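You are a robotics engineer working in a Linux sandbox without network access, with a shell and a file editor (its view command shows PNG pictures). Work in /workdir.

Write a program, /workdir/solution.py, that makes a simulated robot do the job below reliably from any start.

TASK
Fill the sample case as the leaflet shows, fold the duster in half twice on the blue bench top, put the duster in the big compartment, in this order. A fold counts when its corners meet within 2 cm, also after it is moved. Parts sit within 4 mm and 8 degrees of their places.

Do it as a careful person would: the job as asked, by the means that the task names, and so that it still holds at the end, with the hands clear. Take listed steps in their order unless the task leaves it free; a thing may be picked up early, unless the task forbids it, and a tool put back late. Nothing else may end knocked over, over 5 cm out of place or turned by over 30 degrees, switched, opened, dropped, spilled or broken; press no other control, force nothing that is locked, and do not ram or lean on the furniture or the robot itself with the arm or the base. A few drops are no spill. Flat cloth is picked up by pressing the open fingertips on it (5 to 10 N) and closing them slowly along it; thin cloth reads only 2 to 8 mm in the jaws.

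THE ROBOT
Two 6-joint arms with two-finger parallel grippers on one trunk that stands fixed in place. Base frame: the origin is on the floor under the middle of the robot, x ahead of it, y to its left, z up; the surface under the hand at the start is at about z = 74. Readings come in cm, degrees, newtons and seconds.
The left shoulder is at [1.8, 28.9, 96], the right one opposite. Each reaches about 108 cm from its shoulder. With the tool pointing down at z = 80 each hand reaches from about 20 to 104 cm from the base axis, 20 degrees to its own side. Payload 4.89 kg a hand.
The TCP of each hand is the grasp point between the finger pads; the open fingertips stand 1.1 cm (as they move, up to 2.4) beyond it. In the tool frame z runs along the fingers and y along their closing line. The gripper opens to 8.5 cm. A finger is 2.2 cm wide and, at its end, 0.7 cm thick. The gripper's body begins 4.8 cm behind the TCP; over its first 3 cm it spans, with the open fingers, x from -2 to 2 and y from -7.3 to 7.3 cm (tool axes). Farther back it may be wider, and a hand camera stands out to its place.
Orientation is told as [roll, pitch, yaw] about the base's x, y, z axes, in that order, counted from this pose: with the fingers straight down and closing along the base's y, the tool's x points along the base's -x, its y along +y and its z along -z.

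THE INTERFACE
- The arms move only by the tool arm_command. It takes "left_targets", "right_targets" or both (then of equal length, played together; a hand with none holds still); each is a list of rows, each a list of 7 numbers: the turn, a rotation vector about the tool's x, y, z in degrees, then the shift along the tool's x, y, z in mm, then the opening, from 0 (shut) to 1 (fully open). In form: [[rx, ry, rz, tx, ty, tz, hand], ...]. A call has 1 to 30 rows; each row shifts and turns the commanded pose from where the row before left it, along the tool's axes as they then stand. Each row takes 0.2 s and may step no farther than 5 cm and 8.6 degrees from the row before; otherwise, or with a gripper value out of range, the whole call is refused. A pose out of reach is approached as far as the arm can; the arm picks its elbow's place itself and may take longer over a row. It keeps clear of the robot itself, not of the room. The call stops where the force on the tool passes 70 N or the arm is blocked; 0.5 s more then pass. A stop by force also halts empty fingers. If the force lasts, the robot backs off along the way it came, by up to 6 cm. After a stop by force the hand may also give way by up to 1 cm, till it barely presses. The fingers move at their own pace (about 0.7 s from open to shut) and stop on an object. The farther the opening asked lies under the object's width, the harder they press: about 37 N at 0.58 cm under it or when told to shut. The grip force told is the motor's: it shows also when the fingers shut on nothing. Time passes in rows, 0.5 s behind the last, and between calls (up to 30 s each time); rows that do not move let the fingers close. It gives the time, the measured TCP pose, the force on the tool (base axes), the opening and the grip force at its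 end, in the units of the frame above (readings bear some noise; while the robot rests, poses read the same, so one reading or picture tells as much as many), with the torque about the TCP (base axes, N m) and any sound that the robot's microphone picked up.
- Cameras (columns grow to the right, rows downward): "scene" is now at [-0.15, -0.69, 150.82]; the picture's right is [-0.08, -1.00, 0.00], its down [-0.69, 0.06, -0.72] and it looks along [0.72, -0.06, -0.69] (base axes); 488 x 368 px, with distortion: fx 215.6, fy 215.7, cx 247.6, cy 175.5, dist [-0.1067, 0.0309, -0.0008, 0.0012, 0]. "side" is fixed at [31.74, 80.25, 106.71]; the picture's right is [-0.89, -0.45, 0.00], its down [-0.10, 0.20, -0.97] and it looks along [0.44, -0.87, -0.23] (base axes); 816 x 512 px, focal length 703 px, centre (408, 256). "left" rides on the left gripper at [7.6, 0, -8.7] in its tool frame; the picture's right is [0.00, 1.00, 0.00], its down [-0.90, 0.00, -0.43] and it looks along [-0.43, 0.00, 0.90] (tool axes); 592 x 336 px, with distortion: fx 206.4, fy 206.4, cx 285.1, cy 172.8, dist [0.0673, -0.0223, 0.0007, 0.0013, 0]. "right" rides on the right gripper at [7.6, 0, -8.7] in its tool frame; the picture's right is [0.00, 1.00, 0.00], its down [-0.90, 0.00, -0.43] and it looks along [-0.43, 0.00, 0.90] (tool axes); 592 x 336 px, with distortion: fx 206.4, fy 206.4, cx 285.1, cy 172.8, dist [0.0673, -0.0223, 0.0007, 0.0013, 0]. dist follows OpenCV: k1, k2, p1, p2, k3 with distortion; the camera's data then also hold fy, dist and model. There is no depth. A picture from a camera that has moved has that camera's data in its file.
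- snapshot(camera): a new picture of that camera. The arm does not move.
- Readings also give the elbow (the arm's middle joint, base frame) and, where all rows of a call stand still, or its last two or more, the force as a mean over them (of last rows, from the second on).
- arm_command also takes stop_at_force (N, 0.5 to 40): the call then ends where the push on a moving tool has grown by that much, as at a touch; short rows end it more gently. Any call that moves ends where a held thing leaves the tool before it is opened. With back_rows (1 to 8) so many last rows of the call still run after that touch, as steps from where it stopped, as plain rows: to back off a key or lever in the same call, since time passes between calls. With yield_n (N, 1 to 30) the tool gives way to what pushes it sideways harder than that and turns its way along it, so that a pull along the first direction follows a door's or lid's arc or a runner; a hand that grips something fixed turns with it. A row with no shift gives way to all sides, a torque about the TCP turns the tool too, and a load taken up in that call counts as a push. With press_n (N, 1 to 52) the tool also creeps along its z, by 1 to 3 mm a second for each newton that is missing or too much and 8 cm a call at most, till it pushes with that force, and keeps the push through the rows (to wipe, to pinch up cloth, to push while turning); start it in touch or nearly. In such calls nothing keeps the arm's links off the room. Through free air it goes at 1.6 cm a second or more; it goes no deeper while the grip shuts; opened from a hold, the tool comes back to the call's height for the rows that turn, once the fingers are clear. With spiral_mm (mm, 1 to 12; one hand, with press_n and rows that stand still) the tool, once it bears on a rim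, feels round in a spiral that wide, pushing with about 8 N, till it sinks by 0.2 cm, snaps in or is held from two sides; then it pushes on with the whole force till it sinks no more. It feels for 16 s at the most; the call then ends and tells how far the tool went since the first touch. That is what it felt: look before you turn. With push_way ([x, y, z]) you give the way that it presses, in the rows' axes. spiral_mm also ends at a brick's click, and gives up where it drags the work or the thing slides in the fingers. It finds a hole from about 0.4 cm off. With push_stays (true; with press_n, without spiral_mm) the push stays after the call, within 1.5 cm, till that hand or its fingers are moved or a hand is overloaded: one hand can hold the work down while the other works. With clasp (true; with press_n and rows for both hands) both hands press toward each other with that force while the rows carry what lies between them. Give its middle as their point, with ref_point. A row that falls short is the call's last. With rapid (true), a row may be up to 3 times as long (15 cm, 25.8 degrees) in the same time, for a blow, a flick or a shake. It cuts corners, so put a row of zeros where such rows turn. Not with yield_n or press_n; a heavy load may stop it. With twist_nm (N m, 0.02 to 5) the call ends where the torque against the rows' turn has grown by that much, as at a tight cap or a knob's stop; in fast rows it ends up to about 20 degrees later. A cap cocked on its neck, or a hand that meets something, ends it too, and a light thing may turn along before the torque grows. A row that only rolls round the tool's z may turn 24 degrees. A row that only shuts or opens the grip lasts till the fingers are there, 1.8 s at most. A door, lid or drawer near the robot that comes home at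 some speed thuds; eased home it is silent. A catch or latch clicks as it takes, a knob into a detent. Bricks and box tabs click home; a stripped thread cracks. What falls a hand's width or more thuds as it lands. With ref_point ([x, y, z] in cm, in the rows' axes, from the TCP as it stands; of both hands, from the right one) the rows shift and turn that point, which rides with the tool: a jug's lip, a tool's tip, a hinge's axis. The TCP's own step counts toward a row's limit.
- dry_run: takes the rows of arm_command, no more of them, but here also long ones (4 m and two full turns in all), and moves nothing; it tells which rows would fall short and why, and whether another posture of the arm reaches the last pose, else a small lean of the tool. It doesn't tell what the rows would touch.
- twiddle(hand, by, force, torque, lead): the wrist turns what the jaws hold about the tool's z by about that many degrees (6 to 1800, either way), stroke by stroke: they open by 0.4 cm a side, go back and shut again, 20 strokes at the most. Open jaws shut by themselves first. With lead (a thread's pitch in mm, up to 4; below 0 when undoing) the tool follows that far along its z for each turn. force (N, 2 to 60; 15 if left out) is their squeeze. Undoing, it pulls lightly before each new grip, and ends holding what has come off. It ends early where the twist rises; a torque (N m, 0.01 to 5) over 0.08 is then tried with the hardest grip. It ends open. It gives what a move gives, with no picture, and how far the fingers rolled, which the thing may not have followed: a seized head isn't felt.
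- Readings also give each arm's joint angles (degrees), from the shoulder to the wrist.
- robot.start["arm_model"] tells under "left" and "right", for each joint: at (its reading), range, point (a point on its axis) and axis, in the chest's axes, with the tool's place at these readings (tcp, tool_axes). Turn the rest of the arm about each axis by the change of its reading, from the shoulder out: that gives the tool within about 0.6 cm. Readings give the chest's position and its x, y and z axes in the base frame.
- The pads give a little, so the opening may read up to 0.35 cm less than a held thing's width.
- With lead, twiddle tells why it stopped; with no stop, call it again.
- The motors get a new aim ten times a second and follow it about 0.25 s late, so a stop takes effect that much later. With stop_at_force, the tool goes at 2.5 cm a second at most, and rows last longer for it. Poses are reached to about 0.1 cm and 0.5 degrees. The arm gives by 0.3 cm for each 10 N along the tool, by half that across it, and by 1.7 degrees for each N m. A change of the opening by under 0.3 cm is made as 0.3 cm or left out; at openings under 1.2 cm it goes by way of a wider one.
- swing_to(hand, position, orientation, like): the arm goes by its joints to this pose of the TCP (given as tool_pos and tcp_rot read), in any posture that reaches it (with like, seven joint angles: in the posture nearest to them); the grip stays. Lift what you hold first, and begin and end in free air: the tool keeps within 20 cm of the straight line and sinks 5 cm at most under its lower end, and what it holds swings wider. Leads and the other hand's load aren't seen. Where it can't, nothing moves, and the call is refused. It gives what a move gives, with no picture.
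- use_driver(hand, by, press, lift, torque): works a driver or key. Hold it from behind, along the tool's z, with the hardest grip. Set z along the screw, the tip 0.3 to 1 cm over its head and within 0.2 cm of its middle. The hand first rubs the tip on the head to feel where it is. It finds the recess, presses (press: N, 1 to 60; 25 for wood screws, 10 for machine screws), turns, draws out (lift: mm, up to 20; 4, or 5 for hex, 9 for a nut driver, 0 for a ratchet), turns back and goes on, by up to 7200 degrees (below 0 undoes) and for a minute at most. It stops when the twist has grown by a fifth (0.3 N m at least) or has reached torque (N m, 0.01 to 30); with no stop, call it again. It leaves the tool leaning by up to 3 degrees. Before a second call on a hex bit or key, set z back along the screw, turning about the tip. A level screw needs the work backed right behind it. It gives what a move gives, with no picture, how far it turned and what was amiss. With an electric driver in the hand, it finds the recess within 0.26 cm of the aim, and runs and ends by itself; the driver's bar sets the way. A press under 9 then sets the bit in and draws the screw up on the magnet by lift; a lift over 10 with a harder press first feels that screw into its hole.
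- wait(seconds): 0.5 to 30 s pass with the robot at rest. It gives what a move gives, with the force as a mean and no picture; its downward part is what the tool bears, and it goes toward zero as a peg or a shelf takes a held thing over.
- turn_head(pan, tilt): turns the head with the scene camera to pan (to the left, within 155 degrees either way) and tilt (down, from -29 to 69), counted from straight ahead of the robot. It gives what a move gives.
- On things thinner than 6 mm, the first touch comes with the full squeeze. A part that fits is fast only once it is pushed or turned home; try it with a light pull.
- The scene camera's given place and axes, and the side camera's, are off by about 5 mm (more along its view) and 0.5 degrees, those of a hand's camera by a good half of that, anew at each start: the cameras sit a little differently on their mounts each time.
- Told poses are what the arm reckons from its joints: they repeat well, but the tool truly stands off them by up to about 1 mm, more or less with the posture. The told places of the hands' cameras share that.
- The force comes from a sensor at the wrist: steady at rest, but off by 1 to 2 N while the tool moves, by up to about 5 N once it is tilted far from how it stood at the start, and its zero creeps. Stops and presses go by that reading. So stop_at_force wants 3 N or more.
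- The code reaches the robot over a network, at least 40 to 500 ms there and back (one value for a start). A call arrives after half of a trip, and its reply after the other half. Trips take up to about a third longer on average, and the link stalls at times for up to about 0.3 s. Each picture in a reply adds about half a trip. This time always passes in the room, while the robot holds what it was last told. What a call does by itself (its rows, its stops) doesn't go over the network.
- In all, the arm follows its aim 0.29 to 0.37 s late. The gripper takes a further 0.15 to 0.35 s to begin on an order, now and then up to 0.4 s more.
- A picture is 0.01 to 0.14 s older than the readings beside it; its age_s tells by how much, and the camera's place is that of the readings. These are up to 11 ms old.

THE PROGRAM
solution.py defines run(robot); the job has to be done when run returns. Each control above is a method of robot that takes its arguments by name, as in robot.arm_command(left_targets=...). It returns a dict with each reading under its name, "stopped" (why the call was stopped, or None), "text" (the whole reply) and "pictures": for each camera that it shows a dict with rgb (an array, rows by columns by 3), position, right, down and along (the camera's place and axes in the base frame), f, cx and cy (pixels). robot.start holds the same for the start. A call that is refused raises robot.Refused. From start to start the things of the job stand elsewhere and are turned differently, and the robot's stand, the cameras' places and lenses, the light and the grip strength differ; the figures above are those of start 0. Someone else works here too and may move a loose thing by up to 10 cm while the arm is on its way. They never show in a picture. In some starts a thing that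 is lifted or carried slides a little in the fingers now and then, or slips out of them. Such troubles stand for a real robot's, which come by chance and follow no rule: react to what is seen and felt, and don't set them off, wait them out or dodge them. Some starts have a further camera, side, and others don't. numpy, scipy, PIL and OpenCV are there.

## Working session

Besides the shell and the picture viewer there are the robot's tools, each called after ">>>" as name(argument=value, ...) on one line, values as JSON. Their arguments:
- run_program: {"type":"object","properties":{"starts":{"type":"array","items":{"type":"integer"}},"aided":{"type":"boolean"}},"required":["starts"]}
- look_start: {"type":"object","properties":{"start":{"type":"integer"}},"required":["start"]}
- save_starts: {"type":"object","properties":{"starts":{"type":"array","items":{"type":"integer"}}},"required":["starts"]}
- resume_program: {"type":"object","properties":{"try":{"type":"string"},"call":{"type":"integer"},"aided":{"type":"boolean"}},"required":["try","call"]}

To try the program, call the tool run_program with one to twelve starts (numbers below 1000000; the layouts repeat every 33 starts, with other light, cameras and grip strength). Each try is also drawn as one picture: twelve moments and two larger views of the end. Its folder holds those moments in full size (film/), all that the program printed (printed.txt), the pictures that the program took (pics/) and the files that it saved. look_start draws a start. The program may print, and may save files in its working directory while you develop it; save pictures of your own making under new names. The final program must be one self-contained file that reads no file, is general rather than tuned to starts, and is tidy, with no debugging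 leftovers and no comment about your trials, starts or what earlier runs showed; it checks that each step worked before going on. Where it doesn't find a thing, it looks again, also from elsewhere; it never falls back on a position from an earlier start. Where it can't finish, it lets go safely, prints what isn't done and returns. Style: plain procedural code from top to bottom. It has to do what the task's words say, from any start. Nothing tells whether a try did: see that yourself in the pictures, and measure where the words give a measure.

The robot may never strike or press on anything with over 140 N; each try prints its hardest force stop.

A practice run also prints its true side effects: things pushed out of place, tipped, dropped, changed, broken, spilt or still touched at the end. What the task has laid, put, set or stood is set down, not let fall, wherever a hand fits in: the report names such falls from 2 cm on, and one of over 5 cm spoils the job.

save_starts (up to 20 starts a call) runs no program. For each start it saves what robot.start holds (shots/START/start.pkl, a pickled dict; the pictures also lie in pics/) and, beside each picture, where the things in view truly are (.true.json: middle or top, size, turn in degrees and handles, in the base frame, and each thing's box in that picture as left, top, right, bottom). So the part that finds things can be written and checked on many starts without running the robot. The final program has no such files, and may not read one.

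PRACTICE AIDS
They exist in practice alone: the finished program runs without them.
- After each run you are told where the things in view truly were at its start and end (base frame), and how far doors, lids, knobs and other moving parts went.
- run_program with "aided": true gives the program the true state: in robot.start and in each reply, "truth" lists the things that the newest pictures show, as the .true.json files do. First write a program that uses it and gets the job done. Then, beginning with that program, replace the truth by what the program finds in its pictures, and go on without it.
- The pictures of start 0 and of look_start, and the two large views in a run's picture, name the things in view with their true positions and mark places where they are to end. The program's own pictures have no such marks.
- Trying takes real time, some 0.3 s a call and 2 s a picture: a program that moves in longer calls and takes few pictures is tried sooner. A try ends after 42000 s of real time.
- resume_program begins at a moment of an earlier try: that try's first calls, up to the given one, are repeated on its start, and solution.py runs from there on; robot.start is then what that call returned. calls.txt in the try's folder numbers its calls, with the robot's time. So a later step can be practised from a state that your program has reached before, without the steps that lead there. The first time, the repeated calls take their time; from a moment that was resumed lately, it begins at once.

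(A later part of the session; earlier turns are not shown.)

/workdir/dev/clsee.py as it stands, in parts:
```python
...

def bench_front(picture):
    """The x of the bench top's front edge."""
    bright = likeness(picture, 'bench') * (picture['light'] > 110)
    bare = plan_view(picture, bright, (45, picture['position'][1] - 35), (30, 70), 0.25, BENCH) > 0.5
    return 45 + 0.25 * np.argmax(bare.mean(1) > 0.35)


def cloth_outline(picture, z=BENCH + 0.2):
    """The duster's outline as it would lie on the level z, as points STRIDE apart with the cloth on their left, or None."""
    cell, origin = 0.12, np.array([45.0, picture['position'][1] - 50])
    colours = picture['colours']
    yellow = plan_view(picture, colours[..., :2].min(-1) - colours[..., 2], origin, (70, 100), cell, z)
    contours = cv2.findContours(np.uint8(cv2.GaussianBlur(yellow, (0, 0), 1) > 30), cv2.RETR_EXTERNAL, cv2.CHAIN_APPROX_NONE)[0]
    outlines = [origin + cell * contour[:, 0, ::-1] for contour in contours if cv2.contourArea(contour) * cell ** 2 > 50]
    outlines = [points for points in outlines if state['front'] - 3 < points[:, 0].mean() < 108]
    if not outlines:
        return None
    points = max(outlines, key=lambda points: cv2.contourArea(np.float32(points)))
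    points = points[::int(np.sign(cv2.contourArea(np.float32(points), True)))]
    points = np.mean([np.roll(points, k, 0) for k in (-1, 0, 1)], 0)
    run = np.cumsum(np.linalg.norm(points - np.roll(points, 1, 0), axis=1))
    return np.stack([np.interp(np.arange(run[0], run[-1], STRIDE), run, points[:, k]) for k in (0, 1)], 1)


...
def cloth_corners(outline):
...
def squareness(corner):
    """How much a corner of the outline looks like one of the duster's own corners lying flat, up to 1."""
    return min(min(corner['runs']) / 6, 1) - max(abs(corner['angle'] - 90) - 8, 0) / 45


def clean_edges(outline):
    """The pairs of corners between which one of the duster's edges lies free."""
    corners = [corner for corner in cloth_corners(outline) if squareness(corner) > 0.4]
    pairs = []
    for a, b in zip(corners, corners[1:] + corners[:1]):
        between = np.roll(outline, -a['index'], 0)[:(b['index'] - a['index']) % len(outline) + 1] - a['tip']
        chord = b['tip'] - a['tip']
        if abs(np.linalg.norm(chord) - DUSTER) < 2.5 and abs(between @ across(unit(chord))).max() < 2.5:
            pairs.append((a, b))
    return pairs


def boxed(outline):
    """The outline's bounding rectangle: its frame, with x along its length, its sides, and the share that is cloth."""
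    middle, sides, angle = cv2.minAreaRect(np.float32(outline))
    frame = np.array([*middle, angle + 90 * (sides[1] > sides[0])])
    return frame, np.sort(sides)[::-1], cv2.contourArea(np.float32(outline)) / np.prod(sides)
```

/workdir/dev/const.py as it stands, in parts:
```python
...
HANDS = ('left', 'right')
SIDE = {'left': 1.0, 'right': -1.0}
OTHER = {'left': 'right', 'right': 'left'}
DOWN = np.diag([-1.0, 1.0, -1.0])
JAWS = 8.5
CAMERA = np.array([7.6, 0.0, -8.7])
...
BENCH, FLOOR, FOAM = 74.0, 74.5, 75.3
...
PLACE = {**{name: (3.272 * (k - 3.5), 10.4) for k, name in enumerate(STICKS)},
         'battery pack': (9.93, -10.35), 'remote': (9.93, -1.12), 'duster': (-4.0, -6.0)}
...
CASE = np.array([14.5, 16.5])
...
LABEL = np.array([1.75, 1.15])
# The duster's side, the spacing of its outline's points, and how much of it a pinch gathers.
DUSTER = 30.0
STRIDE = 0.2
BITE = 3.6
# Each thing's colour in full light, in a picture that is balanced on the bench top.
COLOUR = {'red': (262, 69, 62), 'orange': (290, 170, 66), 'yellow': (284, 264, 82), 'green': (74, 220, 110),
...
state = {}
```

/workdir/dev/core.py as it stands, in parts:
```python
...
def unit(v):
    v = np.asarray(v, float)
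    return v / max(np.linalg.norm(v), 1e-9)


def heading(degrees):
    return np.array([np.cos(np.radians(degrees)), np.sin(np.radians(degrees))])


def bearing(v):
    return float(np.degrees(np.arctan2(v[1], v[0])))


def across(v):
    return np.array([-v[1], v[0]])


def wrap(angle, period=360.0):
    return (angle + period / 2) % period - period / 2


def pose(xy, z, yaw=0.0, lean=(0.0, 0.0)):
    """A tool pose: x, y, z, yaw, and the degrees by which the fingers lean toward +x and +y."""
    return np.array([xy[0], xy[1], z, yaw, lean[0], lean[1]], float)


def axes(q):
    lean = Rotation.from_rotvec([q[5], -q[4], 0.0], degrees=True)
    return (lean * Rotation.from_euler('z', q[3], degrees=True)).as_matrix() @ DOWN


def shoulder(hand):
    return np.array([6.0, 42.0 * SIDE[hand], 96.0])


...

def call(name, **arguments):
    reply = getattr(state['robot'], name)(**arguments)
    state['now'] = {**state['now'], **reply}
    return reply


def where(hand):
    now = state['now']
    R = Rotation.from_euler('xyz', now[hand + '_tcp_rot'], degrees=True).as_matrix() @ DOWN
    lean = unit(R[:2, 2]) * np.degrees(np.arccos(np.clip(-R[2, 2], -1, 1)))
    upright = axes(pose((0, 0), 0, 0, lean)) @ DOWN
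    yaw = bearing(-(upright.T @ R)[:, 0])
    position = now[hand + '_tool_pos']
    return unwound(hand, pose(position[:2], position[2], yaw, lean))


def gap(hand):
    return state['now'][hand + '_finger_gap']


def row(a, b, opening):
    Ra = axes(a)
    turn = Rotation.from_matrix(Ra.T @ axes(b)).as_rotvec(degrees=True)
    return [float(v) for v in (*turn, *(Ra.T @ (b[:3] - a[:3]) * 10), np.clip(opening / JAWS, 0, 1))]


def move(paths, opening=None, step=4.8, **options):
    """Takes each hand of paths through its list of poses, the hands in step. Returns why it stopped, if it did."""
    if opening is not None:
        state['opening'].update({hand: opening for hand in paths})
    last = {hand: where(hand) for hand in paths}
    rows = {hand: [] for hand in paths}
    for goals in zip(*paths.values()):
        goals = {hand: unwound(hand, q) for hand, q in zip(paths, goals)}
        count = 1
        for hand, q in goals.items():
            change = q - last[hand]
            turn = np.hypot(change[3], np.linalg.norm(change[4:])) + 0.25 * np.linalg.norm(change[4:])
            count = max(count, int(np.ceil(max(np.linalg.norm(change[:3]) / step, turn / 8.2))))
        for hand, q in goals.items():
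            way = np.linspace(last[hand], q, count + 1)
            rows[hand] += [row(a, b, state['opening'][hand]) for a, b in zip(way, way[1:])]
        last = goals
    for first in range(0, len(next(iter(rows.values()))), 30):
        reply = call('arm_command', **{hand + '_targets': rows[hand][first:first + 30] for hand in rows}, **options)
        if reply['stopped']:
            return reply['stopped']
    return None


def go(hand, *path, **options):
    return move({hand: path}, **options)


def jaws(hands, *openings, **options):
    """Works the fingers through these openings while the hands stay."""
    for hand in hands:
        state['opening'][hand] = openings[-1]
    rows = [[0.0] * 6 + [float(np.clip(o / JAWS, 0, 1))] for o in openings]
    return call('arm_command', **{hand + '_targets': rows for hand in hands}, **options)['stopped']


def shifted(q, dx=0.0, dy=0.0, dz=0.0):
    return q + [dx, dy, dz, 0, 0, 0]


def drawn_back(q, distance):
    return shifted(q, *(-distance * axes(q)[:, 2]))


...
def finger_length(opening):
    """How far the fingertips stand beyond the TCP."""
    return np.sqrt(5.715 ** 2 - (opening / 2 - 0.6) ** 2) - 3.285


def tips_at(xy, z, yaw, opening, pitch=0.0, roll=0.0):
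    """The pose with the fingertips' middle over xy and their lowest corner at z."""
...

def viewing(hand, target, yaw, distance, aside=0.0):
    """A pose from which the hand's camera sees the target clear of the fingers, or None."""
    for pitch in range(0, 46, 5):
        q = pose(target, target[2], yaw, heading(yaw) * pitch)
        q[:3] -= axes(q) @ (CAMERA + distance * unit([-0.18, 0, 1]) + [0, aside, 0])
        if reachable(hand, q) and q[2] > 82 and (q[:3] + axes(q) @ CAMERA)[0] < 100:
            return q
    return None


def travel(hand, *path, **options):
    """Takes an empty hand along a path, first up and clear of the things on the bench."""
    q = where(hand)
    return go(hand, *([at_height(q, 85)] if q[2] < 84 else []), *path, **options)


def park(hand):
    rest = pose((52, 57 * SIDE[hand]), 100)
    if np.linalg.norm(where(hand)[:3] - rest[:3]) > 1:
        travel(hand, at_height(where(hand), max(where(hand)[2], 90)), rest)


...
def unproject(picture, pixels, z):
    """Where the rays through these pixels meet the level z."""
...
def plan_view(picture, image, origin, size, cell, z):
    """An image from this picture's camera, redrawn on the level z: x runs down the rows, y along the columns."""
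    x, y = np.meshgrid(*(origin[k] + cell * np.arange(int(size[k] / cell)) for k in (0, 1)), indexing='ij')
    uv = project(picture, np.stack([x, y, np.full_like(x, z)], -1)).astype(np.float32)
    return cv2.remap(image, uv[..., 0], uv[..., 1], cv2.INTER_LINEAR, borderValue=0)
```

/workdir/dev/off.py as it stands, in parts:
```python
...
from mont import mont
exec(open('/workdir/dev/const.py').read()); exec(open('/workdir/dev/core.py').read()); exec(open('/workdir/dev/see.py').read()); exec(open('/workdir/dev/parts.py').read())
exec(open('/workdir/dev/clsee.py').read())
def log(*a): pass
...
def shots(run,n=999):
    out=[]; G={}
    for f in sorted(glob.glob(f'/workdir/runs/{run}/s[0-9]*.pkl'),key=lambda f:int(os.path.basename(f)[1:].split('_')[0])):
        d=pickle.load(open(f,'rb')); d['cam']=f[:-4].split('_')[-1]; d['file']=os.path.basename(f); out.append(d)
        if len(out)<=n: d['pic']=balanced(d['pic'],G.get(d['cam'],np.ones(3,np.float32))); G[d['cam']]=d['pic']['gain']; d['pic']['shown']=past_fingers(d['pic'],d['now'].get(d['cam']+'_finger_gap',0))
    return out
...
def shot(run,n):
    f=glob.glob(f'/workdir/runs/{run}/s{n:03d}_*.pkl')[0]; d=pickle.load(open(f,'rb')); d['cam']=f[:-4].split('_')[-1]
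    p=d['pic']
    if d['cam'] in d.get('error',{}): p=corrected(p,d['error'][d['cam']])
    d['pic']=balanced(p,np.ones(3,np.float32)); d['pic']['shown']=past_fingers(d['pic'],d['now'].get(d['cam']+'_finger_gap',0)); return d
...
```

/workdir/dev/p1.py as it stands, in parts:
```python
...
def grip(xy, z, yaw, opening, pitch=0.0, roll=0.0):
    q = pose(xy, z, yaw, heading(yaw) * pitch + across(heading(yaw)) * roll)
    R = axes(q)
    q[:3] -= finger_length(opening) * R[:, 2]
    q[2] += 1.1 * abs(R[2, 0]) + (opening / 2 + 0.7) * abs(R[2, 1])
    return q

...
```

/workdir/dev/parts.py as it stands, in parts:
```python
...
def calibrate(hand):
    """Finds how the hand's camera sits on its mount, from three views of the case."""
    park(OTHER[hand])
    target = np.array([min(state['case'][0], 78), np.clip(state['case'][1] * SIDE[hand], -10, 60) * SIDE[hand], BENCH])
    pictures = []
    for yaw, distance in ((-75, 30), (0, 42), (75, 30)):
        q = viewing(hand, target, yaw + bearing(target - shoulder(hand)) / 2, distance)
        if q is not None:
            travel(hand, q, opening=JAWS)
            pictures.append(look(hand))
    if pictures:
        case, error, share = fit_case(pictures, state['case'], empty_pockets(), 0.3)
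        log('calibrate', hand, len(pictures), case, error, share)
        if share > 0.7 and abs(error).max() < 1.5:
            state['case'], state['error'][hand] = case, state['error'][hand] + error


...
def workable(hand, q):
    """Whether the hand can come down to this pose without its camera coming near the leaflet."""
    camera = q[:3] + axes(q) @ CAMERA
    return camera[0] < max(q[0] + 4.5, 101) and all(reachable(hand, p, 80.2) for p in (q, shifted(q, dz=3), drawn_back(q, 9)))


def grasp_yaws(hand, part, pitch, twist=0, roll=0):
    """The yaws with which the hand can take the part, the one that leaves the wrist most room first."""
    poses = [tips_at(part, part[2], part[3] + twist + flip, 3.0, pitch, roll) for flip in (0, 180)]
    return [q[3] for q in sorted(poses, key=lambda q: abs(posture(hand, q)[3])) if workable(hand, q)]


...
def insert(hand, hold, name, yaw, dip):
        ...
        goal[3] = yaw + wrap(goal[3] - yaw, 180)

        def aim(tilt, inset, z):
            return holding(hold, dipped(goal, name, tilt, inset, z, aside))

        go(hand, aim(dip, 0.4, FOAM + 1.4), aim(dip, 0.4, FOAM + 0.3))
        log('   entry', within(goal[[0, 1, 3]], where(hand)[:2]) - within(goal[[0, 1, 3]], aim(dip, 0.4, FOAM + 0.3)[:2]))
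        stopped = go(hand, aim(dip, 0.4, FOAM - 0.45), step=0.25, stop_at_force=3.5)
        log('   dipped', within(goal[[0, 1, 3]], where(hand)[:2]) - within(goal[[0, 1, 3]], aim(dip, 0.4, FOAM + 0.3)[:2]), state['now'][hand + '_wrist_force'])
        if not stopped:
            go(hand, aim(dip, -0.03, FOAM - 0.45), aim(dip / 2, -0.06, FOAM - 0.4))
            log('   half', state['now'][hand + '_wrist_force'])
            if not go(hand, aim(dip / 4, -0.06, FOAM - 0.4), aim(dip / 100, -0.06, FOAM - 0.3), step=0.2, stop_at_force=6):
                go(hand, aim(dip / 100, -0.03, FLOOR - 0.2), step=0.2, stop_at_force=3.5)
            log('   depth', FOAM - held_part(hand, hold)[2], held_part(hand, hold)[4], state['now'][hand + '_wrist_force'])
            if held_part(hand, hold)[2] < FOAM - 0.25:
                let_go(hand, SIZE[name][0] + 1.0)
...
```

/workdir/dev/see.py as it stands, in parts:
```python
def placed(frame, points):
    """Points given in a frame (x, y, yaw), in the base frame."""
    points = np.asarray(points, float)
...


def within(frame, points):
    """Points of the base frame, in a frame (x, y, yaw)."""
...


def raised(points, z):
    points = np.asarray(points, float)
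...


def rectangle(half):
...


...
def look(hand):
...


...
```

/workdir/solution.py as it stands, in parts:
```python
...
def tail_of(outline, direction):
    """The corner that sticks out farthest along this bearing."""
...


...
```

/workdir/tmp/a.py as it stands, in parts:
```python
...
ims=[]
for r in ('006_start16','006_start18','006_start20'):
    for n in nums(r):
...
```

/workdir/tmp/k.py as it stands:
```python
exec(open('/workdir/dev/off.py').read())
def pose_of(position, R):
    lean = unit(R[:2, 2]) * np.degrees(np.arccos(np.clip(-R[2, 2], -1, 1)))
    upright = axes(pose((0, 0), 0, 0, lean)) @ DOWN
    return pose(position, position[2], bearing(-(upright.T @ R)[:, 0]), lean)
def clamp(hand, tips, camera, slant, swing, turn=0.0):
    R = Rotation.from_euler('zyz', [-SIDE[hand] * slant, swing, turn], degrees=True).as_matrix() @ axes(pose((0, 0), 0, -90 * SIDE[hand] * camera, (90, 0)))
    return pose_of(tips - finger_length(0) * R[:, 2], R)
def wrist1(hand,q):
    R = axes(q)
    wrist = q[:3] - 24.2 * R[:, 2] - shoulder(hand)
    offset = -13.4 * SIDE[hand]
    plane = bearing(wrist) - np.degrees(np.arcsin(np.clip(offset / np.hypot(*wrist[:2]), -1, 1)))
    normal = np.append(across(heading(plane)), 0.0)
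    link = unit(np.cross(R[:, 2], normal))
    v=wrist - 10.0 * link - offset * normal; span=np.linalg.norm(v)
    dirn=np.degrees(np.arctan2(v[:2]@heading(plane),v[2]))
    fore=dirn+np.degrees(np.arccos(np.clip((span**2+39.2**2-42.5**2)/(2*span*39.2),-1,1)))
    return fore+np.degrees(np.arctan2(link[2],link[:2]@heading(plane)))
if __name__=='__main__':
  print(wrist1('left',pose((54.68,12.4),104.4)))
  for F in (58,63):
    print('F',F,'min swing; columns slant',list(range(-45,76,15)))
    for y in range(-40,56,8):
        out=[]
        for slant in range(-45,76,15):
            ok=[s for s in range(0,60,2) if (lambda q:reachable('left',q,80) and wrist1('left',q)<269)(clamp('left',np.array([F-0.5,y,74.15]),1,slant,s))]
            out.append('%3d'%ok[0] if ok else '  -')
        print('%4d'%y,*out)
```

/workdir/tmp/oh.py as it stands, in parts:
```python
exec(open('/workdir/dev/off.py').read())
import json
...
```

```bash
cd /workdir; python3 - <<'E'
import re
s=open('dev/core.py').read()
old=s[s.index('def shoulder(hand)'):s.index('def call(')]
new='''def pose_of(position, R):
    lean = unit(R[:2, 2]) * np.degrees(np.arccos(np.clip(-R[2, 2], -1, 1)))
    upright = axes(pose((0, 0), 0, 0, lean)) @ DOWN
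    return pose(position, position[2], bearing(-(upright.T @ R)[:, 0]), lean)


def shoulder(hand):
    return np.array([6.0, 42.0 * SIDE[hand], 96.0])


def posture(hand, q):
    """The arm's span from shoulder to wrist, the bearing of its plane, and its last three joint angles."""
    R = axes(q)
    wrist = q[:3] - 24.2 * R[:, 2] - shoulder(hand)
    offset = -13.4 * SIDE[hand]
    plane = bearing(wrist) - np.degrees(np.arcsin(np.clip(offset / np.hypot(*wrist[:2]), -1, 1)))
    normal = np.append(across(heading(plane)), 0.0)
    link = unit(np.cross(R[:, 2], normal))
    reach = wrist - 10.0 * link - offset * normal
    span = np.linalg.norm(reach)
    forearm = np.arccos(reach[2] / span) + np.arccos(np.clip((span ** 2 + 39.2 ** 2 - 42.5 ** 2) / (78.4 * span), -1, 1))
    pitch = np.degrees(forearm + np.arctan2(link[2], link[:2] @ heading(plane)))
    bend = np.degrees(np.arccos(np.clip(R[:, 2] @ normal, -1, 1)))
    roll = np.degrees(np.arctan2(R[:, 1] @ link, -R[:, 0] @ link))
    return span, plane, pitch, bend, roll


def reachable(hand, q, most=80.6):
    span, _, pitch, bend, roll = posture(hand, q)
    return 20.0 < span < most and 0.0 < pitch < 268.0 and 20.0 < bend < 160.0 and abs(roll) < 160.0


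def unwound(hand, q):
    """The same pose with its yaw counted so that the wrist gets there without meeting its stop."""
    q = q.copy()
    _, plane, _, _, roll = posture(hand, q)
    q[3] = plane - roll + wrap(q[3] - plane + roll)
    return q


# ---------------------------------------------------------------- moving

'''
s=s.replace(old,new)
old=s[s.index('def where(hand)'):s.index('def gap(hand)')]
s=s.replace(old,'''def where(hand):
    R = Rotation.from_euler('xyz', state['now'][hand + '_tcp_rot'], degrees=True).as_matrix() @ DOWN
    return unwound(hand, pose_of(state['now'][hand + '_tool_pos'], R))


''')
old=s[s.index("            change = q - last[hand]"):s.index("        for hand, q in goals.items():\n            way = np.linspace")]
s=s.replace(old,'''            way = np.linspace(last[hand], q, 5)
            turn = 4 * max(np.linalg.norm(row(a, b, 0)[:3]) for a, b in zip(way, way[1:]))
            count = max(count, int(np.ceil(max(np.linalg.norm(q[:3] - last[hand][:3]) / step, turn / 8.1))))
''')
s=s.replace('''def viewing(hand, target, yaw, distance, aside=0.0):''','''def viewing(hand, target, yaw, distance, aside=0.0, least=0):''').replace("for pitch in range(0, 46, 5):\n        q = pose(target","for pitch in range(least, 46, 5):\n        q = pose(target")
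open('dev/core.py','w').write(s)
p=open('dev/parts.py').read().replace("abs(posture(hand, q)[3])","abs(posture(hand, q)[4])"); open('dev/parts.py','w').write(p)
c=open('dev/const.py').read()
c=c.replace('''# The duster's side, the spacing of its outline's points, and how much of it a pinch gathers.
DUSTER = 30.0
STRIDE = 0.2
BITE = 3.6
''','''# The duster's side, the spacing of its outline's points, how much of it a pinch gathers, and how far it overhangs to be taken.
DUSTER = 30.0
STRIDE = 0.2
BITE = 3.6
OVERHANG = 3.5
''')
open('dev/const.py','w').write(c)
s=open('dev/clsee.py').read()
old=s[s.index('def bench_front'):s.index('def cloth_outline')]
s=s.replace(old,'''def bench_front(picture):
    """The x of the bench top's front edge."""
    blue = np.median(plan_view(picture, picture['colours'][..., 2], (50, picture['position'][1] - 20), (20, 40), 0.05, BENCH), 1)
    return 50 + 0.05 * (4 + np.argmax(blue[8:] - blue[:-8]))


''')
s=s.replace("np.array([45.0, picture['position'][1] - 50])","np.array([40.0, picture['position'][1] - 50])").replace("(70, 100), cell","(75, 100), cell").replace("state['front'] - 3 <","state['front'] - 8 <")
old=s[s.index('def clean_edges'):s.index('def boxed')]
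s=s.replace(old,'''def tail_of(outline, direction=180):
    """The corner that sticks out farthest along this bearing, or None."""
    corners = [] if outline is None else cloth_corners(outline)
    return max(corners, key=lambda corner: corner['tip'] @ heading(direction) + 2 * squareness(corner), default=None)


def nearest_corner(outline, xy, radius):
    corners = [] if outline is None else [c for c in cloth_corners(outline) if np.linalg.norm(c['tip'] - xy) < radius]
    return max(corners, key=lambda corner: squareness(corner) - np.linalg.norm(corner['tip'] - xy) / 5, default=None)


def edge_between(left, right):
    """The edge between two corners: the frame in its middle, with x pointing into the cloth, and its length."""
    chord = left['tip'] - right['tip']
    return np.array([*(right['tip'] + chord / 2), bearing(chord) - 90]), np.linalg.norm(chord)


def near_edge(outline, width):
    """The straight edge of about this length that faces the robot best, or None."""
    corners = [] if outline is None else [corner for corner in cloth_corners(outline) if squareness(corner) > 0.2]
    edges = []
    for left in corners:
        for right in corners:
            frame, length = edge_between(left, right)
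            between = np.roll(outline, -left['index'], 0)[:(right['index'] - left['index']) % len(outline) + 1]
            if abs(length - width) < 2.5 and abs(within(frame, between)[:, 0]).max() < 2.0:
                edges.append((frame, length))
    return min(edges, key=lambda edge: abs(wrap(edge[0][2])), default=None)


''')
open('dev/clsee.py','w').write(s)
E
cat > dev/cloth.py <<'E'


# ---------------------------------------------------------------- holding the duster
# The duster is worked beside the case. It is taken by its faces where it overhangs the bench's front edge.
# A swing is the angle by which the fingers point down, a slant that by which they point toward the other hand.
# A grip is the fingertips' x and y in a frame that rides with the cloth, the slant, and the camera's side (1 is outward).

def lane(hand, out):
    """The y that lies this far out from the case on this hand's side."""
    return SIDE[hand] * ((placed(state['case'], rectangle(CASE))[:, 1] * SIDE[hand]).max() + out)


def behind_edge(back, y):
    return np.array([state['front'] + back, y, 0.0])


def measure_bench():
    """Picks the side of the case that both hands reach better, and finds the bench's front edge there."""
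    outer = 'left' if lane('left', 0) < -lane('right', 4) else 'right'
    park(OTHER[outer])
    travel(outer, viewing(outer, np.array([62, lane(outer, 15), BENCH]), 0, 36))
    state.update(outer=outer, front=bench_front(look(outer)))


def cloth_view(hand, xy, distance, pitch=0, aside=0):
    """The duster's outline as the hand's camera sees it, looking at this place from its own side. None if it sees none."""
    views = [viewing(hand, raised(xy[:2], BENCH), 0, distance, -SIDE[hand] * (aside + more), pitch) for more in (0, 8, 16, 24)]
    q = min((q for q in views if q is not None), key=lambda q: max(q[4], 5), default=None)
    if q is None:
        return None
    travel(hand, q, opening=JAWS)
    outline = cloth_outline(look(hand))
    rep('look', hand)
    return outline


def edge_view(hand, y, aside=0):
    return cloth_view(hand, behind_edge(0, y), 32, 20, aside)


def fingertips(hand):
    q = where(hand)
    return q[:3] + finger_length(gap(hand)) * axes(q)[:, 2]


def holds(hands):
    return all(gap(hand) > 0.04 for hand in hands)


def clamp(hand, tip, swing, slant, camera, turn=0.0, opening=0.0):
    """The pose for holding cloth by its faces with the lower fingertip here, as near these angles as the arm reaches."""
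    level = axes(pose((0, 0), 0, -90 * SIDE[hand] * camera, (90, 0)))
    changes = [(change, more) for change in range(-36, 25, 3) for more in range(0, 46, 5)]
    for change, more in sorted(changes, key=lambda option: abs(option[0]) + 3 * option[1]) + [(0, 0)]:
        swung = Rotation.from_euler('zyz', [-SIDE[hand] * (slant + more), swing + change, turn], degrees=True).as_matrix()
        q = pose_of(tip + swung @ (-finger_length(opening), 0, opening / 2), swung @ level)
        if reachable(hand, q, 80.0):
            break
    return q


def gather(sides, first, last, **options):
    """Takes the jaws slowly from one opening to the other, while the finger on the given side of each tool's y stays."""
    openings = [first, *np.linspace(first, last, 9), last]
    lagging = np.array([first, first, *openings[:-1]])
    steps = list(zip(-5 * np.diff(lagging), -10 * np.diff(finger_length(lagging)), np.array(openings) / JAWS))
    state['opening'].update({hand: last for hand in sides})
    call('arm_command', **{hand + '_targets': [[0, 0, 0, 0, float(side * y), float(z), float(opening)] for y, z, opening in steps]
                           for hand, side in sides.items()}, **options)


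def lower_fingers(hands):
    return {hand: -np.sign(axes(where(hand))[2, 1]) for hand in hands}


def pinch(hand, outline):
    """Presses the open fingers down at the cloth's rim, away from its corners, and shuts them along it."""
    tips = [corner['tip'] for corner in cloth_corners(outline)]
    rims = cv2.convexHull(np.float32(outline), returnPoints=False).ravel()
    rims = [k for k in {*rims, *range(0, len(outline), 15)} if outline[k, 0] > state['front'] + 3
            and (abs(within(state['case'], outline[k])) > CASE + 3).any()]
    for k in sorted(rims, key=lambda k: -min([5.0] + [np.linalg.norm(outline[k] - tip) for tip in tips]) - np.random.rand()):
        inward = across(unit(outline[(k + 8) % len(outline)] - outline[k - 8]))
        if cv2.pointPolygonTest(np.float32(outline), tuple(np.float32(outline[k] - 3 * inward)), True) > -2.5:
            continue
        for pitch in (0, 10, -10, 20, -20):
            q = tips_at(outline[k] + inward * BITE / 2, BENCH, wrap(bearing(inward) - 90, 180), BITE, pitch)
            if workable(hand, q) and workable(hand, shifted(q, *(inward * BITE / 2))):
                travel(hand, shifted(q, dz=9), shifted(q, dz=0.6), opening=BITE)
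                gather({hand: np.sign(axes(q)[:2, 1] @ inward)}, BITE, 0.0, press_n=7, push_way=[float(-v) for v in axes(q)[2]])
                go(hand, shifted(where(hand), dz=8), step=3.0)
                rep('pinched', hand)
                return gap(hand) > 0.16
    return False


def slide(hand, start, goal, opening):
    """Presses the fingertips lightly on the cloth and slides it from one frame to the other."""
    yaw = wrap(start[2] + goal[2], 360) / 2 - (goal[2] - start[2]) / 2
    outward = heading(bearing(start[:2] - shoulder(hand)[:2]) - yaw)
    for lean in range(0, 41, 5):
        q = tips_at(start, BENCH, yaw, opening, *(lean * outward))
        there = shifted(q, *(goal - start)[:2]) + [0, 0, 0, goal[2] - start[2], 0, 0]
        if all(reachable(hand, p, 80.0) for p in (q, there, shifted(q, dz=5))):
            break
    travel(hand, shifted(q, dz=5), shifted(q, dz=1.2), opening=opening)
    count = int(np.ceil(max(np.linalg.norm(there[:2] - q[:2]) / 1.2, abs(there[3] - q[3]) / 4)))
    go(hand, *(shifted(p, dz=1.2) for p in np.linspace(q, there, count + 1)), press_n=4, push_way=[float(-v) for v in axes(q)[2]])
    rep('slid', hand)
    go(hand, shifted(where(hand), dz=4))


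def take_edge(grasps):
    """Scoops up what overhangs the bench and shuts the jaws on it. Each hand's grasp is its y, slant and camera's side."""
    paths = {hand: [clamp(hand, np.array([state['front'] - 0.3 - abs(np.sin(np.radians(slant))) + x, y, BENCH + z]), 30, slant, camera, 0, 6.5)
                    for x, z in ((-7, 6), (-7, -2), (-0.3, -3.6), (0, 0.2))] for hand, (y, slant, camera) in grasps.items()}
    if move({hand: path[:2] for hand, path in paths.items()}, 6.5) or move({hand: path[2:] for hand, path in paths.items()}, step=1.5):
        return False
    rep('scooped', *grasps)
    gather(lower_fingers(grasps), 6.5, 0.0)
    rep('taken', *grasps)
    return holds(grasps)


def held_pose(hand, grip, frame, height, swing):
    x, y, slant, camera = grip
    tip = raised(placed(frame, (x * heading(swing)[0], y)), BENCH + height - x * heading(swing)[1])
    return clamp(hand, tip, swing, slant, camera, frame[2])


def bring(grips, *steps, step=3.5, **options):
    """Takes the held cloth through these steps, each a frame, a height and a swing. Returns whether it is still held."""
    stopped = move({hand: [held_pose(hand, grip, *given) for given in steps] for hand, grip in grips.items()}, step=step, **options)
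    rep('brought', *grips)
    return not stopped and holds(grips)


def hang(grips, y, length):
    """Lifts the held cloth till it hangs free in front of the bench."""
    tips = {hand: fingertips(hand) for hand in grips}
    if len(grips) == 1:
        y = next(iter(tips.values()))[1]
    move({hand: [shifted(where(hand), dz=3)] for hand in grips})
    back = np.mean([tip[0] for tip in tips.values()]) - state['front']
    return bring(grips, (behind_edge(back / 2 - 3, y), length * 0.6, 70), (behind_edge(-6, y), length + 2, 90), step=4.5)


def drape(grips, y, length, overhang):
    """Draws the hanging cloth back over the bench's edge till only this much of it overhangs."""
    way = length - overhang + 2.5
    for back in np.arange(min(way - 5, 93 - state['front']), 9, -1):
        poses = {hand: held_pose(hand, grip, behind_edge(back, y), way - back, 90) for hand, grip in grips.items()}
        if all(reachable(hand, q) and axes(q)[0, 2] < 0.45 for hand, q in poses.items()):
            break
    return bring(grips, (behind_edge(-7, y), min(length - 10, 18), 90)) and bring(grips, (behind_edge(back, y), way - back, 90), step=3.0)


def release(hands):
    """Lowers the hands near to the bench and lets the cloth go."""
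    if max(fingertips(hand)[2] for hand in hands) > BENCH + 7:
        move({hand: [shifted(where(hand), dz=BENCH + 5 - fingertips(hand)[2])] for hand in hands}, step=3.0)
    jaws(hands, 4.5)
    move({hand: [drawn_back(where(hand), 6)] for hand in hands})
    rep('released', *hands)


def put_down():
    """Lays whatever the hands hold on the bench beside the case, and clears the hands."""
    hands = [hand for hand in HANDS if state['opening'][hand] == 0 and holds([hand])]
    for hand in HANDS:
        if hand not in hands:
            if where(hand)[2] < 82 and where(hand)[0] < state['front'] + 2:
                go(hand, shifted(where(hand), dx=-6), opening=4.5)
            park(hand)
            state['opening'][hand] = JAWS
    if hands:
        y = np.mean([fingertips(hand)[1] for hand in hands])
        half = np.ptp([fingertips(hand)[1] for hand in hands]) / 2
        grips = {hand: (0, SIDE[hand] * half, 20, -np.sign(SIDE[hand] * where(hand)[3])) for hand in hands}
        y = lane('left' if y > state['case'][1] else 'right', 19 if half else 14)
        bring(grips, (behind_edge(2, y), 28 if half else 38, 90), (behind_edge(14, y), 24, 90), (behind_edge(17, y), 6, 90))
        release(hands)
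        for hand in hands:
            park(hand)


# ---------------------------------------------------------------- spreading the duster

def find_duster():
    """The duster's outline, and the hand on whose side of the case it lies. None if it is not to be seen."""
    for hand, back, out in [(hand, back, out) for back, out in ((20, 16), (30, 0), (8, 35)) for hand in (state['side'], OTHER[state['side']])]:
        park(OTHER[hand])
        outline = cloth_view(hand, behind_edge(back, lane(hand, out)), 46)
        if outline is not None:
            state['side'] = 'left' if outline[:, 1].mean() > state['case'][1] else 'right'
            return outline
    return None


def take_tail(hand, y, along=0.0, most=30.0):
    """Slides the cloth's nearest corner out over the bench's edge and takes it, or its side this far along from it.

    Returns how deep it lies in the jaws, or None, as also if the corner would have to be slid by more than the most.
    """
    shared = state['opening'][OTHER[hand]] == 0
    for _ in range(4):
        outline = edge_view(hand, y, 18 if shared else 0)
        tail = tail_of(outline)
        if tail is None:
            return None
        point = outline[(tail['index'] - int(SIDE[hand] * along / STRIDE)) % len(outline)] if along else tail['tip']
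        short = point[0] - state['front'] + OVERHANG
        inward = np.clip(wrap(tail['inward']), -35, 35)
        log('   tail', tail['tip'], 'angle', round(tail['angle']), 'inward', round(wrap(tail['inward'])), tail['runs'], 'point', point, 'short', short)
        if -1.2 < short < 0.6:
            depth = OVERHANG - short - 0.5
            grasp = (point[1], 0, -1) if along else (point[1] + depth * np.tan(np.radians(inward)), np.clip(-SIDE[hand] * inward, -20, 25), 1)
            return depth if take_edge({hand: grasp}) else None
        if short > most:
            return None
        run = state['front'] + 3 + max(short, 0) - tail['tip'][0]
        spot = np.array([*(tail['tip'] + (run, run * np.tan(np.radians(inward)))), 0.0])
        slide(hand, spot, spot - (short, 0, 0), 2.0)
        y = tail['tip'][1]
    return None


def take_corner(outline):
    """Hangs the duster from anywhere and takes the corner that hung lowest. Returns how deep it lies in the jaws, or None."""
    hand = state['side']
    park(OTHER[hand])
    if not pinch(hand, outline):
        return None
    grips, y = {hand: (0, 0, 0, -np.sign(SIDE[hand] * where(hand)[3]))}, lane(hand, 16)
    if not (hang(grips, y, 38) and drape(grips, y, 38, 4)):
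        return None
    release([hand])
    return take_tail(hand, y)


def pull_taut(grips, y, height, more):
    """Moves the hands apart till the cloth between them pulls. Returns the grips with it just slack."""
    wider = {hand: (0, grip[1] + SIDE[hand] * more / 2, *grip[2:]) for hand, grip in grips.items()}
    bring(wider, (behind_edge(-6, y), height, 90), step=0.16, stop_at_force=3)
    half = (fingertips('left')[1] - fingertips('right')[1]) / 2 - 0.25
    log('   taut', 2 * half + 0.5, 'from', 2 * abs(grips['left'][1]))
    return {hand: (0, SIDE[hand] * half, *grip[2:]) for hand, grip in grips.items()}


def spread(depth):
    """From a hold on one corner, gets hold of a corner next to it, and lays the duster out by the two."""
    holder, taker = state['side'], OTHER[state['side']]
    outer = state['side'] = state['outer']
    grips, y, length = {holder: (0, 0, 0, 1)}, lane(outer, 16), DUSTER * np.sqrt(2) - depth
    if not (hang(grips, y, length) and drape(grips, y, length, 7.5)) or take_tail(taker, y, 6.5, 6.0) is None:
        return False

    grips, y = {hand: (0, SIDE[hand] * 14.5, 40, 1) for hand in HANDS}, lane(outer, 19)
    if not hang(grips, y, 26):
        return False
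    if VARIANT['taut']: grips = pull_taut(grips, y, 28, 4.6)
    if not drape(grips, y, 25, OVERHANG):
        return False
    release([taker])
    other_depth = take_tail(taker, y, most=5.0)
    if other_depth is None:
        return False

    inset = (depth + other_depth) / np.sqrt(8)
    grips = {hand: (0, SIDE[hand] * (DUSTER / 2 - inset - (1.2 if VARIANT['taut'] else 0.3)), 40, -1 if hand == holder else 1) for hand in HANDS}
    if not hang(grips, y, DUSTER - inset):
        return False
    if VARIANT['taut']: grips = pull_taut(grips, y, DUSTER - inset + 2, 4.6)
    if not drape(grips, y, DUSTER - inset, OVERHANG):
        return False
    release(HANDS)
    return True


# ---------------------------------------------------------------- folding and stowing the duster

def offer_edge(width, y, depth):
    """Slides the cloth, pressing this deep in it, till an edge of this width overhangs the bench evenly. Returns that edge."""
    hand = state['outer']
    park(OTHER[hand])
    for _ in range(4):
        edge = near_edge(edge_view(hand, y), width)
        log('   edge', *(edge or [None]))
        if edge is None:
            return None
        frame, length = edge
        goal = behind_edge(-OVERHANG, y)
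        overhangs = state['front'] - placed(frame, [(0, length / 2), (0, -length / 2)])[:, 0]
        if (abs(overhangs - OVERHANG - 0.2) < 0.9).all() and -1.5 < SIDE[hand] * (frame[1] - y) < 5:
            return edge
        inside = max(depth, state['front'] + 2.5 - frame[0])
        slide(hand, np.array([*placed(frame, (inside, 0)), frame[2]]), goal + (inside, 0, 0), 8.0)
    return None


def page_turn(spine, reach, places):
    """Steps for a held edge that turns over about a fold line, for these distances from it and these swings."""
    return [(np.array([*placed(spine, (x, 0)), spine[2]]), 0.9 + 0.3 * (reach - abs(x)) + 0.7 * np.sqrt(reach ** 2 - x ** 2), swing)
            for x, swing in places]


def fold(width, y):
    """Hangs the cloth by its near edge, lays the other half on the bench and brings the held edge over onto it."""
    edge = offer_edge(width, y, 7.0 if width > 20 else DUSTER / 2)
    if edge is None:
        return False
    frame, length = edge
    if not take_edge({hand: (placed(frame, (3, SIDE[hand] * (length / 2 - 2.6)))[1], 20, 1) for hand in HANDS}):
        return False
    tips = {hand: within(frame, fingertips(hand)[:2]) for hand in HANDS}
    inset = np.mean([tip[0] for tip in tips.values()])
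    grips = {hand: (x - inset, aside - 0.1 * SIDE[hand], 20 + SIDE[hand] * frame[2], 1) for hand, (x, aside) in tips.items()}
    reach = DUSTER / 2 - inset
    log('   grips', inset, *grips.values())
    for _ in range(2):
        if not (hang(grips, y, DUSTER - inset) and bring(grips, (behind_edge(-7, y), 17, 90))
                and bring(grips, (behind_edge(19, y), reach - 0.5, 90), step=3.0)
                and bring(grips, *page_turn(behind_edge(17, y), reach, ((-3, 80), (-6, 72))), step=2.0)):
            return False
        below = [nearest_corner(cloth_outline(look(hand)), placed(behind_edge(2, y), (0, SIDE[hand] * length / 2)), 5) for hand in HANDS]
        rep('below')
        log('   below', *[c and (np.round(c['tip'], 1).tolist(), round(c['angle']), round(squareness(c), 2)) for c in below])
        if all(corner is not None and abs(corner['angle'] - 90) < 22 for corner in below) and abs(edge_between(*below)[1] - length) < 2:
            frame = edge_between(*below)[0]
            spine = np.array([*placed(frame, (DUSTER / 2, 0)), frame[2]])
            steps = page_turn(spine, reach, ((3 - reach, 55), (0.8 - reach, 45), (-reach, 42)))
            if not bring(grips, *steps[:2], (steps[2][0], 1.0 if width > 20 else 1.3, 42), step=1.2):
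                return False
            let_lie(HANDS)
            return True
    return False


def let_lie(hands):
    """Opens the jaws a little and draws the lower finger out from under the cloth."""
    gather(lower_fingers(hands), 0.0, 2.4)
    rep('opened', *hands)
    move({hand: [shifted(drawn_back(where(hand), 2), dx=0), drawn_back(where(hand), 6)] for hand in hands}, step=1.0)
    rep('released', *hands)


def stow(y):
    """Takes the folded duster by its near edge and lays it in the big compartment."""
    edge = offer_edge(DUSTER / 2, y, DUSTER / 4)
    if edge is None:
        return False
    frame = edge[0]
    middle = placed(state['case'], PLACE['duster'])
    hand = min(HANDS, key=lambda hand: np.linalg.norm(middle - shoulder(hand)[:2]))
    park(OTHER[hand])
    if not take_edge({hand: (placed(frame, (3, 0))[1], -SIDE[hand] * frame[2], 1)}):
        return False
    reach = DUSTER / 2 - within(frame, fingertips(hand)[:2])[0]
    turn = wrap(state['case'][2] + 10 * SIDE[hand], 90) - 10 * SIDE[hand]
    grips, far = {hand: (0, 0, 0, 1)}, np.array([*(middle + heading(turn) * DUSTER / 4), turn])

    def over(x, height, swing):
        return np.array([*placed(far, (x, 0)), turn]), height, swing

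    if not (bring(grips, (behind_edge(0, frame[1]), 8, 45), (behind_edge(4, frame[1]), reach + 6, 70), over(-4, reach + 6, 70))
            and bring(grips, over(-4, reach + 1, 70), over(-0.7 * reach, 0.7 * reach + 1, 55), over(0.8 - reach, 4.5, 50),
                      over(-reach, 2.0, 50), step=1.5)):
        return False
    let_lie([hand])
    return True
E
cat > dev/fake.py <<'E'
exec(open('/workdir/dev/off.py').read()); exec(open('/workdir/dev/cloth.py').read())
def rep(*a): pass
VARIANT={'taut':1}
base=shot('006_start16',46)['pic']
def links(hand,q):
    R=axes(q); span,plane,pitch,bend,roll=posture(hand,q); n=np.append(across(heading(plane)),0); f=np.append(heading(plane),0); S=shoulder(hand); off=-SIDE[hand]
    w3=q[:3]-24.2*R[:,2]; link=unit(np.cross(R[:,2],n)); w2=w3-10*link; w1=w2-13.4*off*n
    v=w1-S; a=np.arccos(v[2]/span)-np.arccos(np.clip((span**2+42.5**2-39.2**2)/(85*span),-1,1)); E=S+42.5*(np.sin(a)*f+[0,0,np.cos(a)])
    cam=q[:3]+R@CAMERA
    return {'upper':(S+13.8*off*n,E+13.8*off*n,6),'elbow':(E,E+13.8*off*n,6),'fore':(E,w1,4.5),'w1':(w1,w2,4.2),'w2':(w2-4*link,w3+4*link,4.2),'w3':(w3-3*R[:,2],q[:3]-10*R[:,2],4.0),'fing':(q[:3]-8*R[:,2],q[:3]+1*R[:,2],1.8),'cam':(cam-2*R[:,1],cam+2*R[:,1],2.2)}
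def clear(qs):
    A,B=(links(h,qs[h]) for h in HANDS); best=(99,)
    for a,(p,q,r) in A.items():
        P=np.linspace(p,q,12)
        for b,(s,t,u) in B.items():
            d=np.linalg.norm(P[:,None]-np.linspace(s,t,12)[None],axis=-1).min()-r-u
            if d<best[0]: best=(round(d,1),a,b)
    return best
def bench_clear(hand,q):
    best=(99,)
    for a,(p,t,r) in links(hand,q).items():
        if a=='fing': continue
        for x in np.linspace(p,t,8):
            d=np.hypot(max(state['front']-x[0],0),max(x[2]-74,0))-r
            if (abs(within(state['case'],x[:2]))<CASE+r).all(): d=min(d,x[2]-76.7-r)
            if d<best[0]: best=(round(d,1),a)
    return best
class Fake:
    def __init__(s):
        s.R={h:DOWN.copy() for h in HANDS}; s.p={h:np.array([55.,30*SIDE[h],104]) for h in HANDS}; s.g={h:8.5 for h in HANDS}; s.t=0; s.poly=None; s.n=0
    def read(s):
        o={'stopped':None,'time_s':s.t}
        for h in HANDS:
            o[h+'_tool_pos']=list(s.p[h]); o[h+'_tcp_rot']=list(Rotation.from_matrix(s.R[h]@DOWN).as_euler('xyz',degrees=True)); o[h+'_finger_gap']=max(s.g[h],0.25); o[h+'_wrist_force']=[0,0,0]
        return o
    def arm_command(s,**k):
        import inspect
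        who='/'.join([f.function for f in inspect.stack(0)[2:7] if f.function not in('move','go','<module>','<lambda>')][::-1])
        s.n+=1; n=max(len(k.get(h+'_targets') or []) for h in HANDS); assert n<=30; bad={}; near=(99,); bn=(99,); J={}
        for i in range(n):
            for h in HANDS:
                if not k.get(h+'_targets'): continue
                r=np.array(k[h+'_targets'][i]); assert np.linalg.norm(r[:3])<=8.6 and np.linalg.norm(r[3:6])<=50 and 0<=r[6]<=1,r
                s.p[h]=s.p[h]+s.R[h]@r[3:6]/10; s.R[h]=s.R[h]@Rotation.from_rotvec(r[:3],degrees=True).as_matrix(); s.g[h]=r[6]*8.5
                q=pose_of(s.p[h],s.R[h]); P=posture(h,q)
                if not(15<P[0]<81.2 and P[2]<272 and 12<P[3]<168 and abs(P[4])<170): bad[h]=(q,np.array(P))
                if h in J and abs(np.array(P[1:])-J[h]).max()>22: bad[h+' fast']=(q,np.array(P[1:])-J[h])
                J[h]=np.array(P[1:]); bn=min(bn,bench_clear(h,q))
            near=min(near,clear({h:pose_of(s.p[h],s.R[h]) for h in HANDS}))
        for h,b in bad.items(): print('   unreachable',who,h,*b)
        if near[0]<3: print('   arms near',who,near)
        if bn[0]<1.2: print('   bench near',who,bn)
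        for h in HANDS:
            if 'press_n' in k and k.get(h+'_targets'): s.p[h][2]-=0.5
        s.t+=0.2*n+0.9; return s.read()
    def snapshot(s,camera):
        R=s.R[camera]; pic={k:base[k] for k in ('f','fy','cx','cy','dist')}
        pic.update(position=s.p[camera]+R@CAMERA,right=R@[0,1,0],down=R@unit([-.9,0,-.43]),along=R@unit([-.43,0,.9]))
        rgb=np.zeros((336,592,3),np.uint8); rgb[:]=(100,147,200)
        v,u=np.indices((336,592)); xy=unproject(pic,np.stack([u,v],-1),74.2).reshape(336,592,2)
        side,P=s.poly.pop(0) if len(s.poly)>1 else s.poly[0]; P=np.array([(state['front']+b,lane(side,o)) for b,o in P]); P=P[::int(np.sign(cv2.contourArea(np.float32(P),True)))]
        m=np.all([(xy-a)@across(b-a)>0 for a,b in zip(P,np.roll(P,-1,0))],0); rgb[m]=(240,215,80)
        s.t+=0.5; return {**s.read(),'pictures':{camera:{**pic,'rgb':rgb}}}
def setup(outer,margin,front):
    f=Fake(); state.update(robot=f,now=f.read(),error={h:np.zeros(6) for h in HANDS},gain={h:np.ones(3,np.float32) for h in HANDS},opening={h:8.5 for h in HANDS},
        outer=outer,side='left',front=front,case=np.array([front+21,SIDE[outer]*(margin-14.5),90.]))
    return f
rect=lambda a,b,c,d:[(a,b),(c,b),(c,d),(a,d)]
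wedge=lambda b,o:[(b,o),(b+10,o-10),(b+36,o),(b+10,o+10)]
E
cat > dev/t14.py <<'E'
exec(open('/workdir/dev/fake.py').read())
for cfg in (('left',21,58),('left',15,63),('right',15,58),('right',13,63),('right',-6,58),('left',-14,58)):
    f=setup(*cfg); o=state['outer']; print(cfg); T=lambda n,r:print(' ',n,r,round(f.t))
    f.poly=[('left',rect(18,8,32,22)),('left',wedge(6,16)),('left',wedge(-3.5,16))]
    d=take_corner(find_duster()); T('corner',d)
    f.poly=[(o,wedge(-5,16)),(o,wedge(-8,16)),(o,wedge(-1,19)),(o,wedge(-3.5,19))]
    T('spread',spread(d)); put_down()
    f.poly=[(o,rect(-1,4,29,34)),(o,rect(-3.5,4,26.5,34)),(o,rect(2,4,16,34))]; T('fold',fold(30,lane(o,19)))
    f.poly=[(o,rect(2,4,17,34)),(o,rect(-3.5,3.5,26.5,18.5)),(o,rect(2,3.5,16,18.5))]; T('fold2',fold(15,lane(o,11)))
    f.poly=[(o,rect(2,3.5,17,18.5)),(o,rect(-3.5,3.5,11.5,18.5))]; T('stow',stow(lane(o,11)))
    put_down()
E
time python3 dev/t14.py
```

```text
('left', 21, 58)
   unreachable take_corner/take_tail/take_edge left fast [ 51.15  36.96  75.67 -89.33  53.99   1.52] [ 1.81 24.54  2.85 -0.54]
  corner 2.9432424407974267 47
   unreachable spread/hang/bring left fast [ 54.34  36.99  95.63 -89.85  28.     0.32] [ -0.8  -24.4   -1.73   0.34]
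   arms near edge_view/cloth_view/travel (np.float64(0.9), 'elbow', 'w2')
   arms near take_tail/slide/travel (np.float64(1.2), 'upper', 'w2')
   arms near edge_view/cloth_view/travel (np.float64(0.8), 'elbow', 'w2')
   arms near spread/take_tail/take_edge (np.float64(-4.1), 'upper', 'w3')
   arms near spread/take_tail/take_edge (np.float64(-3.6), 'upper', 'w3')
  spread True 136
  fold True 184
   unreachable fold/offer_edge/slide left [ 68.66  32.03  78.24 180.    39.98  -1.25] [  38.88    4.8   204.08   94.23 -176.73]
   unreachable fold/offer_edge/slide left [ 68.66  32.03  81.74 180.    39.98  -1.25] [  38.53    4.8   199.25   94.23 -176.73]
   unreachable edge_view/cloth_view/travel left [ 68.66  32.03  85.   180.    39.98  -1.25] [  38.49    4.8   194.45   94.23 -176.73]
   unreachable fold/take_edge left fast [ 51.03  37.43  78.19 -99.94  49.57 -23.12] [ 3.43 26.    5.74  0.82]
   unreachable fold/hang/bring left fast [ 54.51  37.57  86.82 -96.79  34.35 -21.84] [ -1.95 -23.97  -4.43   0.01]
  fold2 True 251
  stow True 292
('left', 15, 63)
  corner 2.835361336895204 47
   unreachable spread/hang/bring left fast [ 59.34  30.97  95.69 -89.89  28.     0.23] [ -0.07 -22.47  -0.21   0.2 ]
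   arms near take_tail/slide/travel (np.float64(2.9), 'w2', 'w2')
   arms near spread/take_tail/take_edge (np.float64(-2.9), 'upper', 'w2')
   arms near spread/take_tail/take_edge (np.float64(1.1), 'upper', 'w3')
  spread True 136
  fold True 184
  fold2 True 236
  stow True 280
('right', 15, 58)
  corner 2.9432424407974125 47
   unreachable spread/hang/bring left fast [ 54.34  29.99  95.63 -89.85  28.     0.32] [  0.08 -23.94   0.1    0.24]
   arms near take_tail/slide/travel (np.float64(-5.8), 'fing', 'w2')
   arms near spread/take_tail/slide (np.float64(-5.6), 'fing', 'w2')
   arms near spread/take_tail/slide (np.float64(-6.9), 'w3', 'w3')
   arms near edge_view/cloth_view/travel (np.float64(-7.6), 'w3', 'w3')
   unreachable spread/take_tail/take_edge right fast [ 51.17 -35.54  75.67 -90.    54.    -0.  ] [-1.59 24.44 -2.51  0.5 ]
   arms near spread/take_tail/take_edge (np.float64(2.3), 'w2', 'upper')
   arms near spread/take_tail/take_edge (np.float64(0.4), 'w2', 'upper')
   arms near spread/take_tail/take_edge/gather (np.float64(0.4), 'w2', 'upper')
   arms near spread/hang (np.float64(1.9), 'w2', 'elbow')
   unreachable spread/take_tail/take_edge right fast [ 51.53 -33.96  79.59  89.62  48.    -0.97] [-0.84 24.89 -1.35  0.17]
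  spread True 134
   unreachable fold/hang/bring right fast [ 54.82 -47.12  83.97  98.42  41.94  22.68] [  2.26 -22.21   5.99  -0.08]
  fold True 182
   unreachable fold/take_edge right fast [ 51.46 -31.41  80.77  98.41  42.97  22.24] [-1.72 22.13 -2.89 -0.3 ]
   unreachable fold/hang/bring right fast [ 54.51 -31.56  86.82  96.79  34.35  21.84] [  1.35 -24.51   3.02  -0.37]
  fold2 True 234
  stow True 274
('right', 13, 63)
  corner 2.8353613368951827 47
   unreachable spread/hang/bring left fast [ 59.34  31.97  95.69 -89.89  28.     0.23] [ -0.16 -22.54  -0.42   0.23]
   arms near take_tail/slide/travel (np.float64(-5.7), 'fing', 'w2')
   arms near spread/take_tail/slide (np.float64(-5.7), 'fing', 'w2')
   arms near spread/take_tail/slide (np.float64(-7.0), 'w3', 'w3')
   arms near edge_view/cloth_view/travel (np.float64(-7.9), 'w3', 'w2')
   arms near spread/take_tail/take_edge (np.float64(2.5), 'w2', 'elbow')
   arms near spread/take_tail/take_edge (np.float64(1.7), 'w2', 'elbow')
   arms near spread/take_tail/take_edge/gather (np.float64(2.0), 'w2', 'upper')
  spread True 134
  fold True 183
  fold2 True 235
  stow True 275
('right', -6, 58)
  corner 2.9432424407974196 47
   unreachable spread/hang/bring left fast [ 54.34  50.99  95.63 -89.85  28.     0.32] [ -2.28 -22.61  -4.9    0.18]
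   arms near take_tail/slide/travel (np.float64(-4.3), 'w2', 'w2')
   arms near spread/take_tail/slide (np.float64(-4.3), 'w2', 'w2')
   arms near spread/take_tail/slide (np.float64(-1.2), 'w2', 'w2')
   arms near edge_view/cloth_view/travel (np.float64(0.6), 'w2', 'w3')
  spread True 137
   unreachable fold/take_edge right fast [ 51.1  -25.96  79.56  99.65  48.66  22.85] [-0.92 23.71 -1.57  0.22]
   unreachable fold/hang/bring right fast [ 54.23 -26.08  89.61  95.21  26.74  21.34] [  0.77 -22.05   1.65   0.05]
  fold True 185
  fold2 True 236
  stow True 279
('left', -14, 58)
  corner 2.9432424407974196 47
   arms near take_tail/slide/travel (np.float64(-2.7), 'w2', 'w2')
   arms near spread/take_tail/slide (np.float64(-2.0), 'w2', 'w2')
   arms near spread/take_tail/slide (np.float64(0.2), 'w2', 'w2')
   arms near edge_view/cloth_view/travel (np.float64(1.2), 'w2', 'w2')
  spread True 135
  fold True 183
   unreachable fold/offer_edge/slide left [ 69.3   -2.17  75.51 152.21   0.    -0.  ] [  66.12  -24.91  124.47   90.   -177.12]
   unreachable fold/offer_edge/slide left [ 69.39  -2.52  75.01 164.12   0.    -0.  ] [ 66.37 -25.12 124.6   90.   170.76]
  fold2 True 258
  stow True 302
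real	1m1.887s
user	0m57.706s
sys	0m4.501s
```

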